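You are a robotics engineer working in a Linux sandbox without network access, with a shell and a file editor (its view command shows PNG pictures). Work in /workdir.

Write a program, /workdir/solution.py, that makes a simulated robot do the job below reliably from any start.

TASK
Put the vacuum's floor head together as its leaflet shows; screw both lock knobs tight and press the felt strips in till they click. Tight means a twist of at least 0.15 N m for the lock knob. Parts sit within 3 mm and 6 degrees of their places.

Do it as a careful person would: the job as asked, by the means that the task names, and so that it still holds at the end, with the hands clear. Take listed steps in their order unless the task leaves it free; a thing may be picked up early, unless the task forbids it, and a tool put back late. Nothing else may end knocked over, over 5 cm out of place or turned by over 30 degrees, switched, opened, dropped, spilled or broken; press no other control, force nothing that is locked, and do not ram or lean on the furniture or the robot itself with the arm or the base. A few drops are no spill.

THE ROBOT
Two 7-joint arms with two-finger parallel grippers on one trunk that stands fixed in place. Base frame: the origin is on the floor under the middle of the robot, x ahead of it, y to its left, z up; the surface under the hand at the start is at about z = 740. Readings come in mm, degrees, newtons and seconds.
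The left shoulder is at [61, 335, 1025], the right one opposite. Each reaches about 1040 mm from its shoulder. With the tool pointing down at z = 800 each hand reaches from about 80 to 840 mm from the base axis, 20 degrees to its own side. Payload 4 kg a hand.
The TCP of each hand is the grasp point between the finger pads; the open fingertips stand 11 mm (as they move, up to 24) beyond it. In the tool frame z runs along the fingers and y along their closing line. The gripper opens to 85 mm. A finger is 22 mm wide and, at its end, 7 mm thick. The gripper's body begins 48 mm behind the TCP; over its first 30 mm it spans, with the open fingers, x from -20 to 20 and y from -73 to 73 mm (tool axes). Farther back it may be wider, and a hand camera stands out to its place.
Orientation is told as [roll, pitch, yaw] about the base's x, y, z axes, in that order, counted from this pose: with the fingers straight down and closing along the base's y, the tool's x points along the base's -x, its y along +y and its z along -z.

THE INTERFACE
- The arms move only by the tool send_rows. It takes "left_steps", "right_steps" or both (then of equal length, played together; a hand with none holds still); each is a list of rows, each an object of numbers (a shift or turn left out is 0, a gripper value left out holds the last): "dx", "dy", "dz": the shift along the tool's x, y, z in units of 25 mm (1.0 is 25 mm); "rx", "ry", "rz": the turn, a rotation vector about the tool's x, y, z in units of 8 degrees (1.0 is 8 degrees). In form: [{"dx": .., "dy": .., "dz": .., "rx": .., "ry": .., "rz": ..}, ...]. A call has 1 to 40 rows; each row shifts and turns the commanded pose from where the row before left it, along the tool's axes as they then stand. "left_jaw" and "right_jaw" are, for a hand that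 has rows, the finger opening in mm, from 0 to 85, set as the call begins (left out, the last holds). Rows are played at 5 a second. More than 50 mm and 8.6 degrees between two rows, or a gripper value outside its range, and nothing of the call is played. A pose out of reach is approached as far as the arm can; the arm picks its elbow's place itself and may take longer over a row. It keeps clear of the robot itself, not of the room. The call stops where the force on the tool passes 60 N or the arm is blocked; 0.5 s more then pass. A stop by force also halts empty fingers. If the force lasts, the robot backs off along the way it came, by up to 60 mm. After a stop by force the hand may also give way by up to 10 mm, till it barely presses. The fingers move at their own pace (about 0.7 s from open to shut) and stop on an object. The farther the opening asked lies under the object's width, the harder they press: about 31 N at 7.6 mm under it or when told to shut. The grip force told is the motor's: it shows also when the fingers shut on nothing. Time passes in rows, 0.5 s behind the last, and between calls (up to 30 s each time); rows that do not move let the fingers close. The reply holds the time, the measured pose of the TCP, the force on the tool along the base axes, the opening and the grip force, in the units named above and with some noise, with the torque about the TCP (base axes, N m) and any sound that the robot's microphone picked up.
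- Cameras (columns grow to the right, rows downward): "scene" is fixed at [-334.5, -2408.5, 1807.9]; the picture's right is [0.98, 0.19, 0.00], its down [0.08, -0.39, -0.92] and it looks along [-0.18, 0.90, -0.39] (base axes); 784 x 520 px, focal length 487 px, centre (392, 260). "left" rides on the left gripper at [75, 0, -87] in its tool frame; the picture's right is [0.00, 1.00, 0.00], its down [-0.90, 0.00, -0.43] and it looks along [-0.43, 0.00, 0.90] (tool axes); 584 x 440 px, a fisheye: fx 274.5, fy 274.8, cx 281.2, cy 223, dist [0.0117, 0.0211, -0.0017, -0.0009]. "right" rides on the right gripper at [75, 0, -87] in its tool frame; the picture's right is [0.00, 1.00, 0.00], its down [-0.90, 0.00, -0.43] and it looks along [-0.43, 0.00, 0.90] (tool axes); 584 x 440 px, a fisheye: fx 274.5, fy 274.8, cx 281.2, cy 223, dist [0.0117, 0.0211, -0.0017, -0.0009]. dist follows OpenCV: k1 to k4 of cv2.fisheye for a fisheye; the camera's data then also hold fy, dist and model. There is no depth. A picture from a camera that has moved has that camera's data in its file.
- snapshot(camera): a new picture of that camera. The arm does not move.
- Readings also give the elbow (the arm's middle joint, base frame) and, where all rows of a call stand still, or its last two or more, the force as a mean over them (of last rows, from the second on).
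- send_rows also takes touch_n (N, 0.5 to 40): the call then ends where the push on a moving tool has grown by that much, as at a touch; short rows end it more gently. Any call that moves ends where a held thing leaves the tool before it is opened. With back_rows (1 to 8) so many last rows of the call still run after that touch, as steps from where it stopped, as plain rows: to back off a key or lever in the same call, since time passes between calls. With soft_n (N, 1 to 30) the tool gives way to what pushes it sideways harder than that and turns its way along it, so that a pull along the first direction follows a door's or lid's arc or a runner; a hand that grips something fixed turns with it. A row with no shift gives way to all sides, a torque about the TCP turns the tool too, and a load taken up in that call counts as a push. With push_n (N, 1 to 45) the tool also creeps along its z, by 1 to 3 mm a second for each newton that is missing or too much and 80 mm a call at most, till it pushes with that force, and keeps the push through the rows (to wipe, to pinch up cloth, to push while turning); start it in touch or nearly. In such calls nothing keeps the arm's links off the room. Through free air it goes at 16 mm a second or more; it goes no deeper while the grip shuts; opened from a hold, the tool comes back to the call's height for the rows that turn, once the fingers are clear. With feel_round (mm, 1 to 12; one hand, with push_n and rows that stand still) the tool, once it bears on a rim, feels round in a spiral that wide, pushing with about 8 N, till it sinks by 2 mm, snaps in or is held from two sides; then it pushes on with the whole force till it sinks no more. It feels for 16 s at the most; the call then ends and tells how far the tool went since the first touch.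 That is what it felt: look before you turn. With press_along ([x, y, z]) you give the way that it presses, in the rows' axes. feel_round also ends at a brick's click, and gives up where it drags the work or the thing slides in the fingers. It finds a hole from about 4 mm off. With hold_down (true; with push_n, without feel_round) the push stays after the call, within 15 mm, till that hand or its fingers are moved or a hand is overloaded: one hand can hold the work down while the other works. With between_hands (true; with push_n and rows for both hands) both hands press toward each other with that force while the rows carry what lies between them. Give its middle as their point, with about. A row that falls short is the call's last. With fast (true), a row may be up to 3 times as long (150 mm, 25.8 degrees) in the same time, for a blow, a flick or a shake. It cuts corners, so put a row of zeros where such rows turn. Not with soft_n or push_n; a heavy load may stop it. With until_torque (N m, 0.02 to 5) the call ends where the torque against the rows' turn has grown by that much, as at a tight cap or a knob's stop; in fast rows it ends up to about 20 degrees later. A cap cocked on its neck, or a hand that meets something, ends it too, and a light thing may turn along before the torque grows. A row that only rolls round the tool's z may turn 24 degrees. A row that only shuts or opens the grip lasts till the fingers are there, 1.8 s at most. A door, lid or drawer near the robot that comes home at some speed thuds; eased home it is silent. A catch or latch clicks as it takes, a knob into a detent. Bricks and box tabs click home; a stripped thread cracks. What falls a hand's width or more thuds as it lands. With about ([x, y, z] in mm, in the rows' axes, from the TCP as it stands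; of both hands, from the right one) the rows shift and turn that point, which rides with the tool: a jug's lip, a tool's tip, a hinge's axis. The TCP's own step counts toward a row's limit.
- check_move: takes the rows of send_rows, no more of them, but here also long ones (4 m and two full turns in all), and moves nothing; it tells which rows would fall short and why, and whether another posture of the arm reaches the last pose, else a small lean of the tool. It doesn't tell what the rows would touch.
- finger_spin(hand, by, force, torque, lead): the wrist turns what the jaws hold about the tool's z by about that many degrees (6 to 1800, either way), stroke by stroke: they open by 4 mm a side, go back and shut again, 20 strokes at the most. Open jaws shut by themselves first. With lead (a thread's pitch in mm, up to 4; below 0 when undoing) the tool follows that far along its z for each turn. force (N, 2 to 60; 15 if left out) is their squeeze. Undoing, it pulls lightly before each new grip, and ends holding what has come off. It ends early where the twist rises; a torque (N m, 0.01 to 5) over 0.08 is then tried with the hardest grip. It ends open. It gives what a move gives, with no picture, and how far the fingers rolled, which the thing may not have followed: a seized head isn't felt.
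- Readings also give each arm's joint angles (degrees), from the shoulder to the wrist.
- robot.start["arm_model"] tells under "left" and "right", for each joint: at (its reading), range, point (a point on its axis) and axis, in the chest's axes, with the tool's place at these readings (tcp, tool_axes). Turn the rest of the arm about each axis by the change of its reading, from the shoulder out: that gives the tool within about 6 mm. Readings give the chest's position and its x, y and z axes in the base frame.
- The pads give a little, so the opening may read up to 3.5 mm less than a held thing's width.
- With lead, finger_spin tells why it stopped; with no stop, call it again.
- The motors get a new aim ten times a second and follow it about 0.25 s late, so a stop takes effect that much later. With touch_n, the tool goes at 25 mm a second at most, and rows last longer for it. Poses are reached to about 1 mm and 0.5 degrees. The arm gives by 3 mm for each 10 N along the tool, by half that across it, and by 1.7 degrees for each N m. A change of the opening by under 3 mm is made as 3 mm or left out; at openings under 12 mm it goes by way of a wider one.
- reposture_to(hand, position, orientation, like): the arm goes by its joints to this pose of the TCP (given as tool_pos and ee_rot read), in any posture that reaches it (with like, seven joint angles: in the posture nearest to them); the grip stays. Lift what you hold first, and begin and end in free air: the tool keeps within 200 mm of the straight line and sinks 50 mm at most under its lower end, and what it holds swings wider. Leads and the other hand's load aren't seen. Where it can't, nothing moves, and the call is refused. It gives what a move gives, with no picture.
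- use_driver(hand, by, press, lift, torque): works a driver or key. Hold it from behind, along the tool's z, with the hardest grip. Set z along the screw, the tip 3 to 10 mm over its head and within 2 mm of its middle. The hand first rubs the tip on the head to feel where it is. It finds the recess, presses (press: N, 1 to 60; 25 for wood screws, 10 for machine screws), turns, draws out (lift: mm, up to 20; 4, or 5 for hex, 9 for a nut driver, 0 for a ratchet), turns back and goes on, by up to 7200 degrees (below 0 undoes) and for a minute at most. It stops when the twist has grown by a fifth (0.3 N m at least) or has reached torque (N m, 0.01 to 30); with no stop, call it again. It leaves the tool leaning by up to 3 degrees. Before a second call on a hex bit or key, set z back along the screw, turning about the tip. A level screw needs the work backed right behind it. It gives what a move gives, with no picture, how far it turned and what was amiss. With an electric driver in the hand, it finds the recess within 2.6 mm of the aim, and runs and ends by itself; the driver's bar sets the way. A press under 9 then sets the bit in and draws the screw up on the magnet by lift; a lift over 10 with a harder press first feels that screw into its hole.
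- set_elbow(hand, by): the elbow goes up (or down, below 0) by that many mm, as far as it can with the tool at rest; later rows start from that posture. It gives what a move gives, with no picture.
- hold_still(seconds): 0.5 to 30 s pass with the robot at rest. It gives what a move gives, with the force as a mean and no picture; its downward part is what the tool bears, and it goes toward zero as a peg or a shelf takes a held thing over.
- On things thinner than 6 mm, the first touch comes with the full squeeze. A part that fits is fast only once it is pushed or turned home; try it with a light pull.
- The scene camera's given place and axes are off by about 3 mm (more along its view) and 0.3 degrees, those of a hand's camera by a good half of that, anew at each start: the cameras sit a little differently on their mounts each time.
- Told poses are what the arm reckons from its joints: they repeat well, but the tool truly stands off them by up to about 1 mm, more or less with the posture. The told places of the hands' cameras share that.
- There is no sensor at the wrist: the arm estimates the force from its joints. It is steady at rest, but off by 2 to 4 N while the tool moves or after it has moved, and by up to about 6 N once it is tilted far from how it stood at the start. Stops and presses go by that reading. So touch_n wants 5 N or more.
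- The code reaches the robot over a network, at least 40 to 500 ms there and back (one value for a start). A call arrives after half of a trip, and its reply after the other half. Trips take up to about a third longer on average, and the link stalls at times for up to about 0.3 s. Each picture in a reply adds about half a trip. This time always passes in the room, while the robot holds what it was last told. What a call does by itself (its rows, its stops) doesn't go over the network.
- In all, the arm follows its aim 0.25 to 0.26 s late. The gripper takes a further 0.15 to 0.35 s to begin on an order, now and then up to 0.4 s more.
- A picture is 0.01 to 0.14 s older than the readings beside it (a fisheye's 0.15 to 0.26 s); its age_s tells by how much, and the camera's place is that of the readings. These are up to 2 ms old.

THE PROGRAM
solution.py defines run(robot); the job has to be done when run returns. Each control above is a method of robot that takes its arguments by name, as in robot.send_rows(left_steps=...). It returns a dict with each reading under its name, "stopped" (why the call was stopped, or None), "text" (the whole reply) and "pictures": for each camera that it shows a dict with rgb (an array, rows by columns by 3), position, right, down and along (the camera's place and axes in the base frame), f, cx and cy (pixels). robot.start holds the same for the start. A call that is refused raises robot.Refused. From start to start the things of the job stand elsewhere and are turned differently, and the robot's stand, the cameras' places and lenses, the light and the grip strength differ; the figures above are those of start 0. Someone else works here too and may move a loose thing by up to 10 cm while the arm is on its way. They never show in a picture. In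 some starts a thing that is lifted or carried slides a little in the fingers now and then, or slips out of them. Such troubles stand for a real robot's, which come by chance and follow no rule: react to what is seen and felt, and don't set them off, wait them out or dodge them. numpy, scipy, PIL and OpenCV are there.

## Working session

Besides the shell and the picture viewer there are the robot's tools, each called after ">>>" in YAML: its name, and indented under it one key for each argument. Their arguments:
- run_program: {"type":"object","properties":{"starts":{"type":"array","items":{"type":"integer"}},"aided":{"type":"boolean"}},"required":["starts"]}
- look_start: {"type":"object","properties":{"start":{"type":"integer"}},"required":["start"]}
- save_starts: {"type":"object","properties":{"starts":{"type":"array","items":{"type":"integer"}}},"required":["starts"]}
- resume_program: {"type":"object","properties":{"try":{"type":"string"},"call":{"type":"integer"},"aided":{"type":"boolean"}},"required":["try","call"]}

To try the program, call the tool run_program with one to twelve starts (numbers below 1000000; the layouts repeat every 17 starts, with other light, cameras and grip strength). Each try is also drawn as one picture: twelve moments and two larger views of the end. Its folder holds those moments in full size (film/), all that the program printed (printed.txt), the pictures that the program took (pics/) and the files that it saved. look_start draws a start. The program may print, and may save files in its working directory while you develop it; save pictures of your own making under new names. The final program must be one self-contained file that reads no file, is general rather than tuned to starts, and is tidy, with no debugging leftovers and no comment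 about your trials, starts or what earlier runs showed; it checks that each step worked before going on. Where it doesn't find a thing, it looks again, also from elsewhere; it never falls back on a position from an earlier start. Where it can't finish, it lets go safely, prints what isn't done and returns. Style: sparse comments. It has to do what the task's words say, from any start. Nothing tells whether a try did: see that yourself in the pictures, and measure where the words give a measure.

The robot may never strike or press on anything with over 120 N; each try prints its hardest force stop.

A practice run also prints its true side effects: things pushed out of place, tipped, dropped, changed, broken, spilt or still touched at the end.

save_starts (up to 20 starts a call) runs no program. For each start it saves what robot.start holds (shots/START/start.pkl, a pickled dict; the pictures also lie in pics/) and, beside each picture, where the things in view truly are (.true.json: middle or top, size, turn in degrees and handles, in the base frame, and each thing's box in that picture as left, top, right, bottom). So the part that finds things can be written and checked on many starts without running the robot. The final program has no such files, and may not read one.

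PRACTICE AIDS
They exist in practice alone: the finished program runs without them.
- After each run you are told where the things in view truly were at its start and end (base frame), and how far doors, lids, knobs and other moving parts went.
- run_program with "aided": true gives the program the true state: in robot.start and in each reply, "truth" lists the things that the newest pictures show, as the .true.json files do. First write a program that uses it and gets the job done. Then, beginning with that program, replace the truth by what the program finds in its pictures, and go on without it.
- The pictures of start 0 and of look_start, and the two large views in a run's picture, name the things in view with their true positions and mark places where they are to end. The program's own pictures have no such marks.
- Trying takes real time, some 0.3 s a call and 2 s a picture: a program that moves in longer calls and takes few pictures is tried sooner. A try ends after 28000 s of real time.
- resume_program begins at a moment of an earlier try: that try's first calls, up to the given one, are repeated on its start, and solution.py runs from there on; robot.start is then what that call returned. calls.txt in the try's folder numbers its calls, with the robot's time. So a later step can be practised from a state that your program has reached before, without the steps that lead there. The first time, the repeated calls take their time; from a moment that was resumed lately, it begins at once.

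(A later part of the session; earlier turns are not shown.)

View /workdir/dev/m.png

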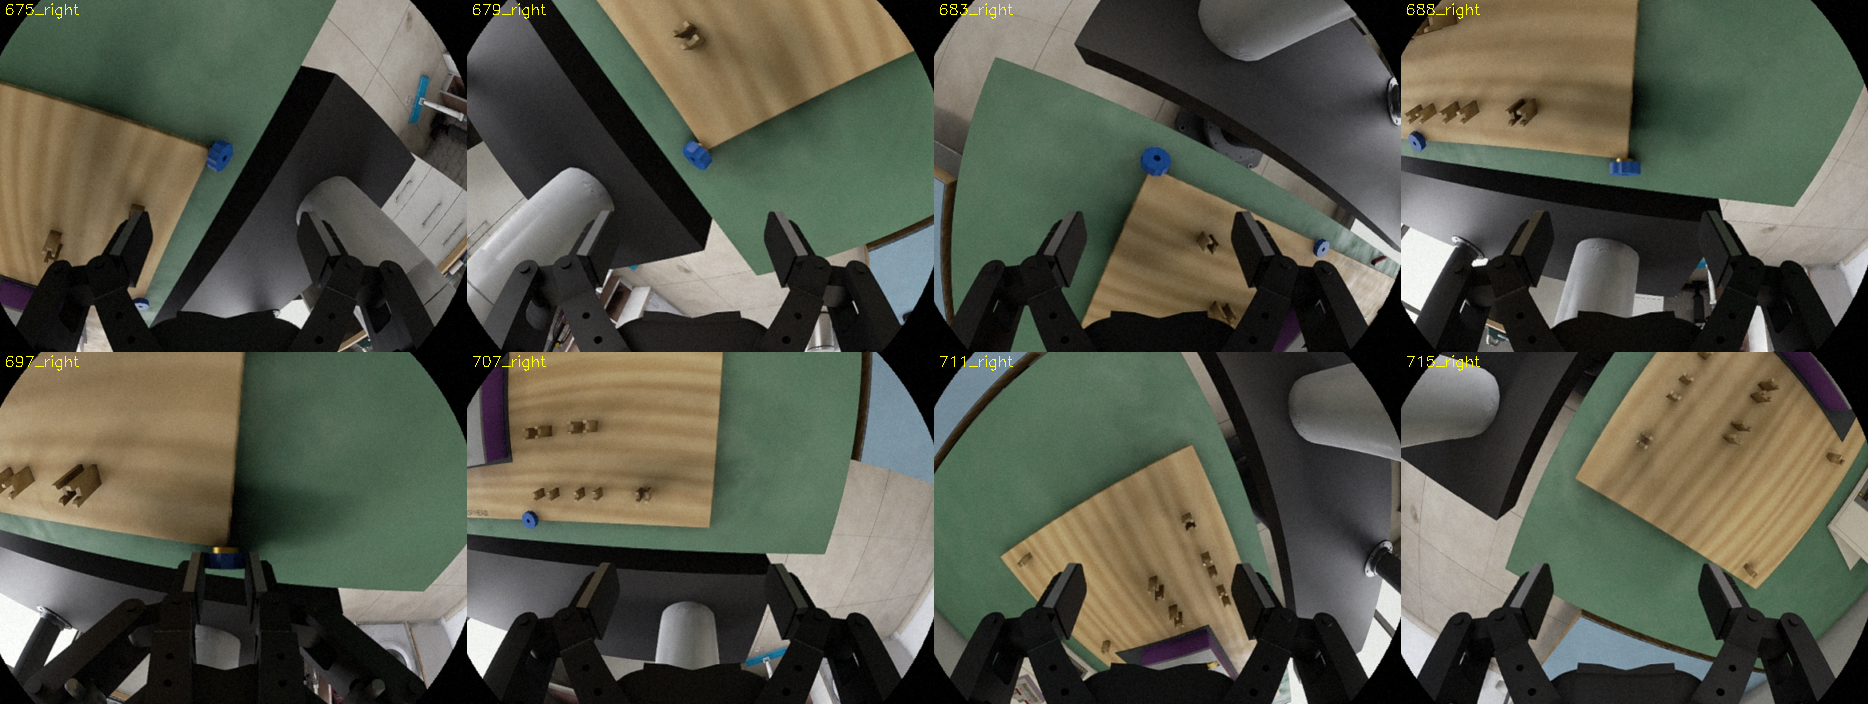

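```bash
cd /workdir; cmp solution.py dev/final_v028.py && echo same; cd dev; python3 lint.py; cat openshell.py | head -50; python3 openshell.py 029; ls -la m.png
```

```text
same
unused def run
2145 lines
"""the gear end of the open shell in the last near picture of each try, seen from above"""
import sys, glob, os, json, cv2, numpy as np
tiles=[]
for d in sorted(glob.glob(f'../runs/{sys.argv[1]}_start*')):
    fs=sorted((f for f in glob.glob(d+'/pics/*.png') if '/000_' not in f),key=lambda f:int(os.path.basename(f).split('_')[0]))
    best=None
    for f in fs:
        im=cv2.imread(f); h=cv2.cvtColor(im,cv2.COLOR_BGR2HSV)
        p=(h[...,0]>120)&(h[...,0]<150)&(h[...,1]>110)&(h[...,2]>25)
        j=json.load(open(f[:-4]+'.json'))
        if p.sum()>11000 and j['position'][2]>960 and j['down'][1]>0.3:
            ys,xs=np.nonzero(p)
            if abs(xs.mean()-285)<60: best=f,im,int(np.median(xs)),int(np.median(ys))
    f,im,x,y=best
    c=cv2.copyMakeBorder(im,0,0,160,160,cv2.BORDER_CONSTANT)[0:330,x+20:x+300]
    c=cv2.resize(np.uint8(255*(c/255)**0.7),None,fx=1.6,fy=1.6,interpolation=cv2.INTER_CUBIC)
    cv2.putText(c,d.split('_')[-1]+' '+os.path.basename(f)[:-4],(4,18),0,0.6,(0,255,255),2); tiles.append(c)
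while len(tiles)%4: tiles.append(tiles[0]*0)
cv2.imwrite('m.png',np.vstack([np.hstack(tiles[k:k+4]) for k in range(0,len(tiles),4)]))
-rw-r--r-- 1 agent agent 3177012 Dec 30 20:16 m.png
```

View /workdir/dev/m.png

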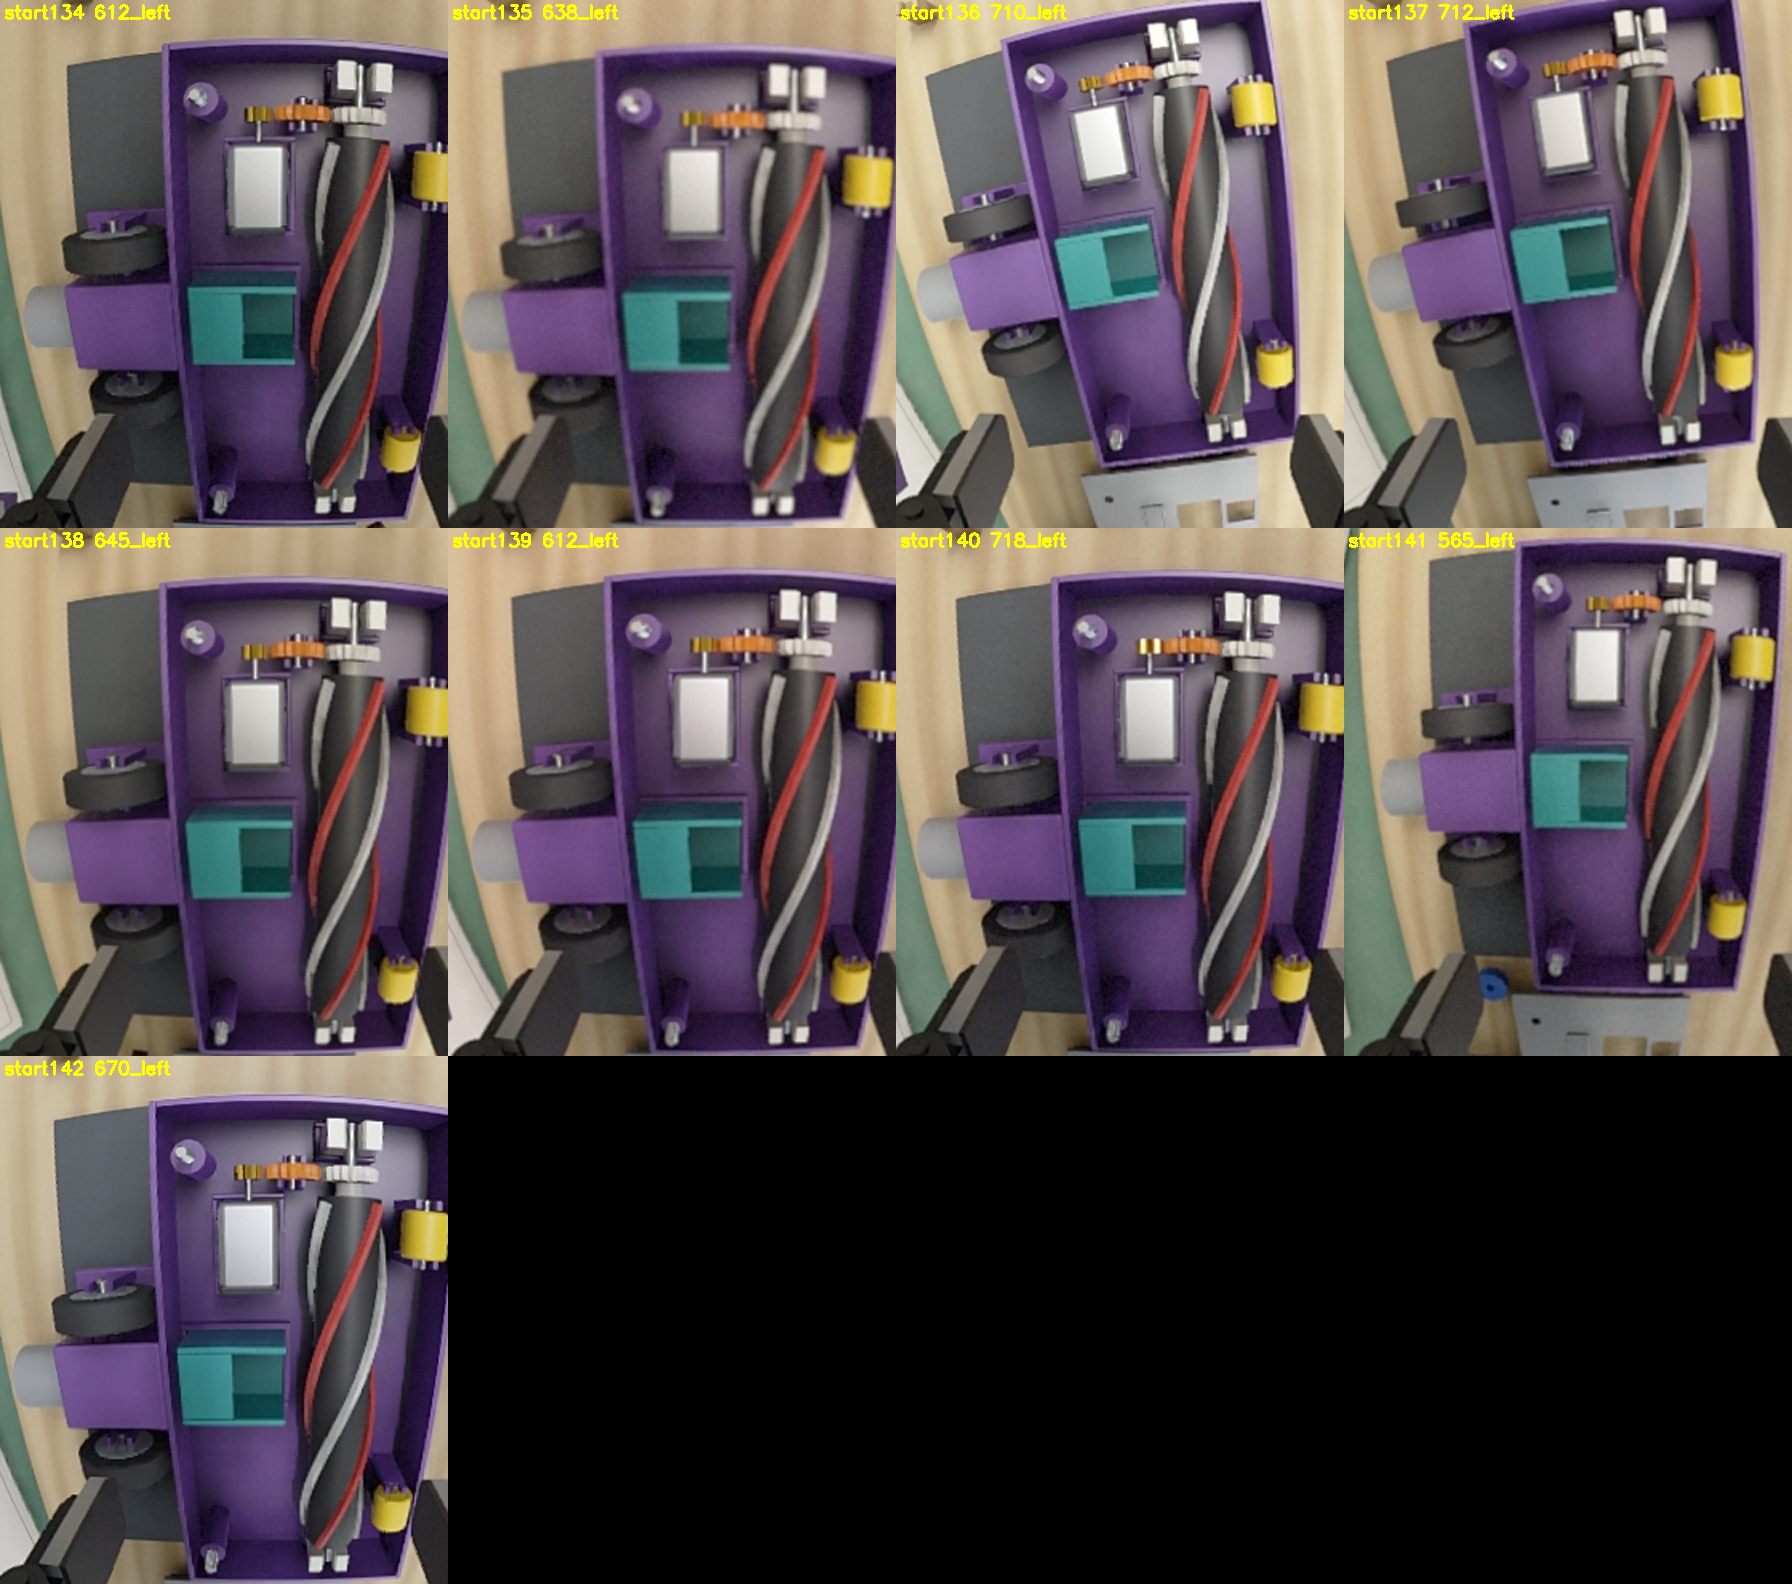

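```bash
cd /workdir; for d in runs/029_start* runs/028_start*; do echo "== $d"; tail -n 4 $d/printed.txt; done; grep -n "#" solution.py | head -60; grep -nE "open\(|pickle|imread|imwrite|truth|np\.load|np\.save" solution.py
```

```text
== runs/029_start134
== runs/029_start135
Trying again: the lock knob was not found
Trying again: the lock knob was not found
Trying again: the lock knob was not found
Stopped: the lock knob could not be put in. Not done: lock knob, lock knob, felt strip, felt strip
== runs/029_start136
Trying again: the right hand did not get there: stopped in row 6 (right hand): the held thing left the tool; the commanded pose is now the measured one
Trying again: the left hand did not get there: stopped in row 4 (left hand): the held thing left the tool; the commanded pose is now the measured one
== runs/029_start137
Trying again: the left hand did not get there: stopped in row 9 (left hand): the held thing left the tool; the commanded pose is now the measured one
== runs/029_start138
== runs/029_start139
== runs/029_start140
Trying again: the right hand did not get there: stopped in row 9 (right hand): the held thing left the tool; the commanded pose is now the measured one
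== runs/029_start141
== runs/029_start142
Trying again: the right hand did not get there: stopped in row 3 (right hand): the held thing left the tool; the commanded pose is now the measured one
== runs/028_start126
== runs/028_start127
Trying again: the right hand did not get there: stopped in row 7 (right hand): the held thing left the tool; the commanded pose is now the measured one
Trying again: the left hand did not get there: stopped in row 5 (left hand): the held thing left the tool; the commanded pose is now the measured one
Trying again: the bearing block slipped in the hand
Trying again: the left hand did not get there: stopped in row 6 (left hand): the held thing left the tool; the commanded pose is now the measured one
== runs/028_start128
Trying again: the right hand did not get there: stopped in row 8 (right hand): the held thing left the tool; the commanded pose is now the measured one
Trying again: the lock knob was not gripped well
== runs/028_start129
== runs/028_start130
== runs/028_start131
Trying again: the right hand did not get there: stopped in row 6 (right hand): the held thing left the tool; the commanded pose is now the measured one
== runs/028_start132
== runs/028_start133
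Trying again: the brush roll is no longer where it was
33:# Poses, as 4 x 4 matrices
116:# Shapes, made of boxes and rods
401:# Colours as Gaussian mixtures over tints less the board's tint: weight, mean and whitening matrix
458:# Pictures
713:# Finding things
964:# The arms
1123:        # Rows add up in the robot, so what is missed beyond stiction is drift in the reckoned aim.
1201:# Grips
1391:# The job
1462:    # What is where
1521:    # Looking
1774:    # Planning
1853:    # Taking and putting
1947:            # The more places a part stops just above its seat, the likelier it is in and its height is misread.
```

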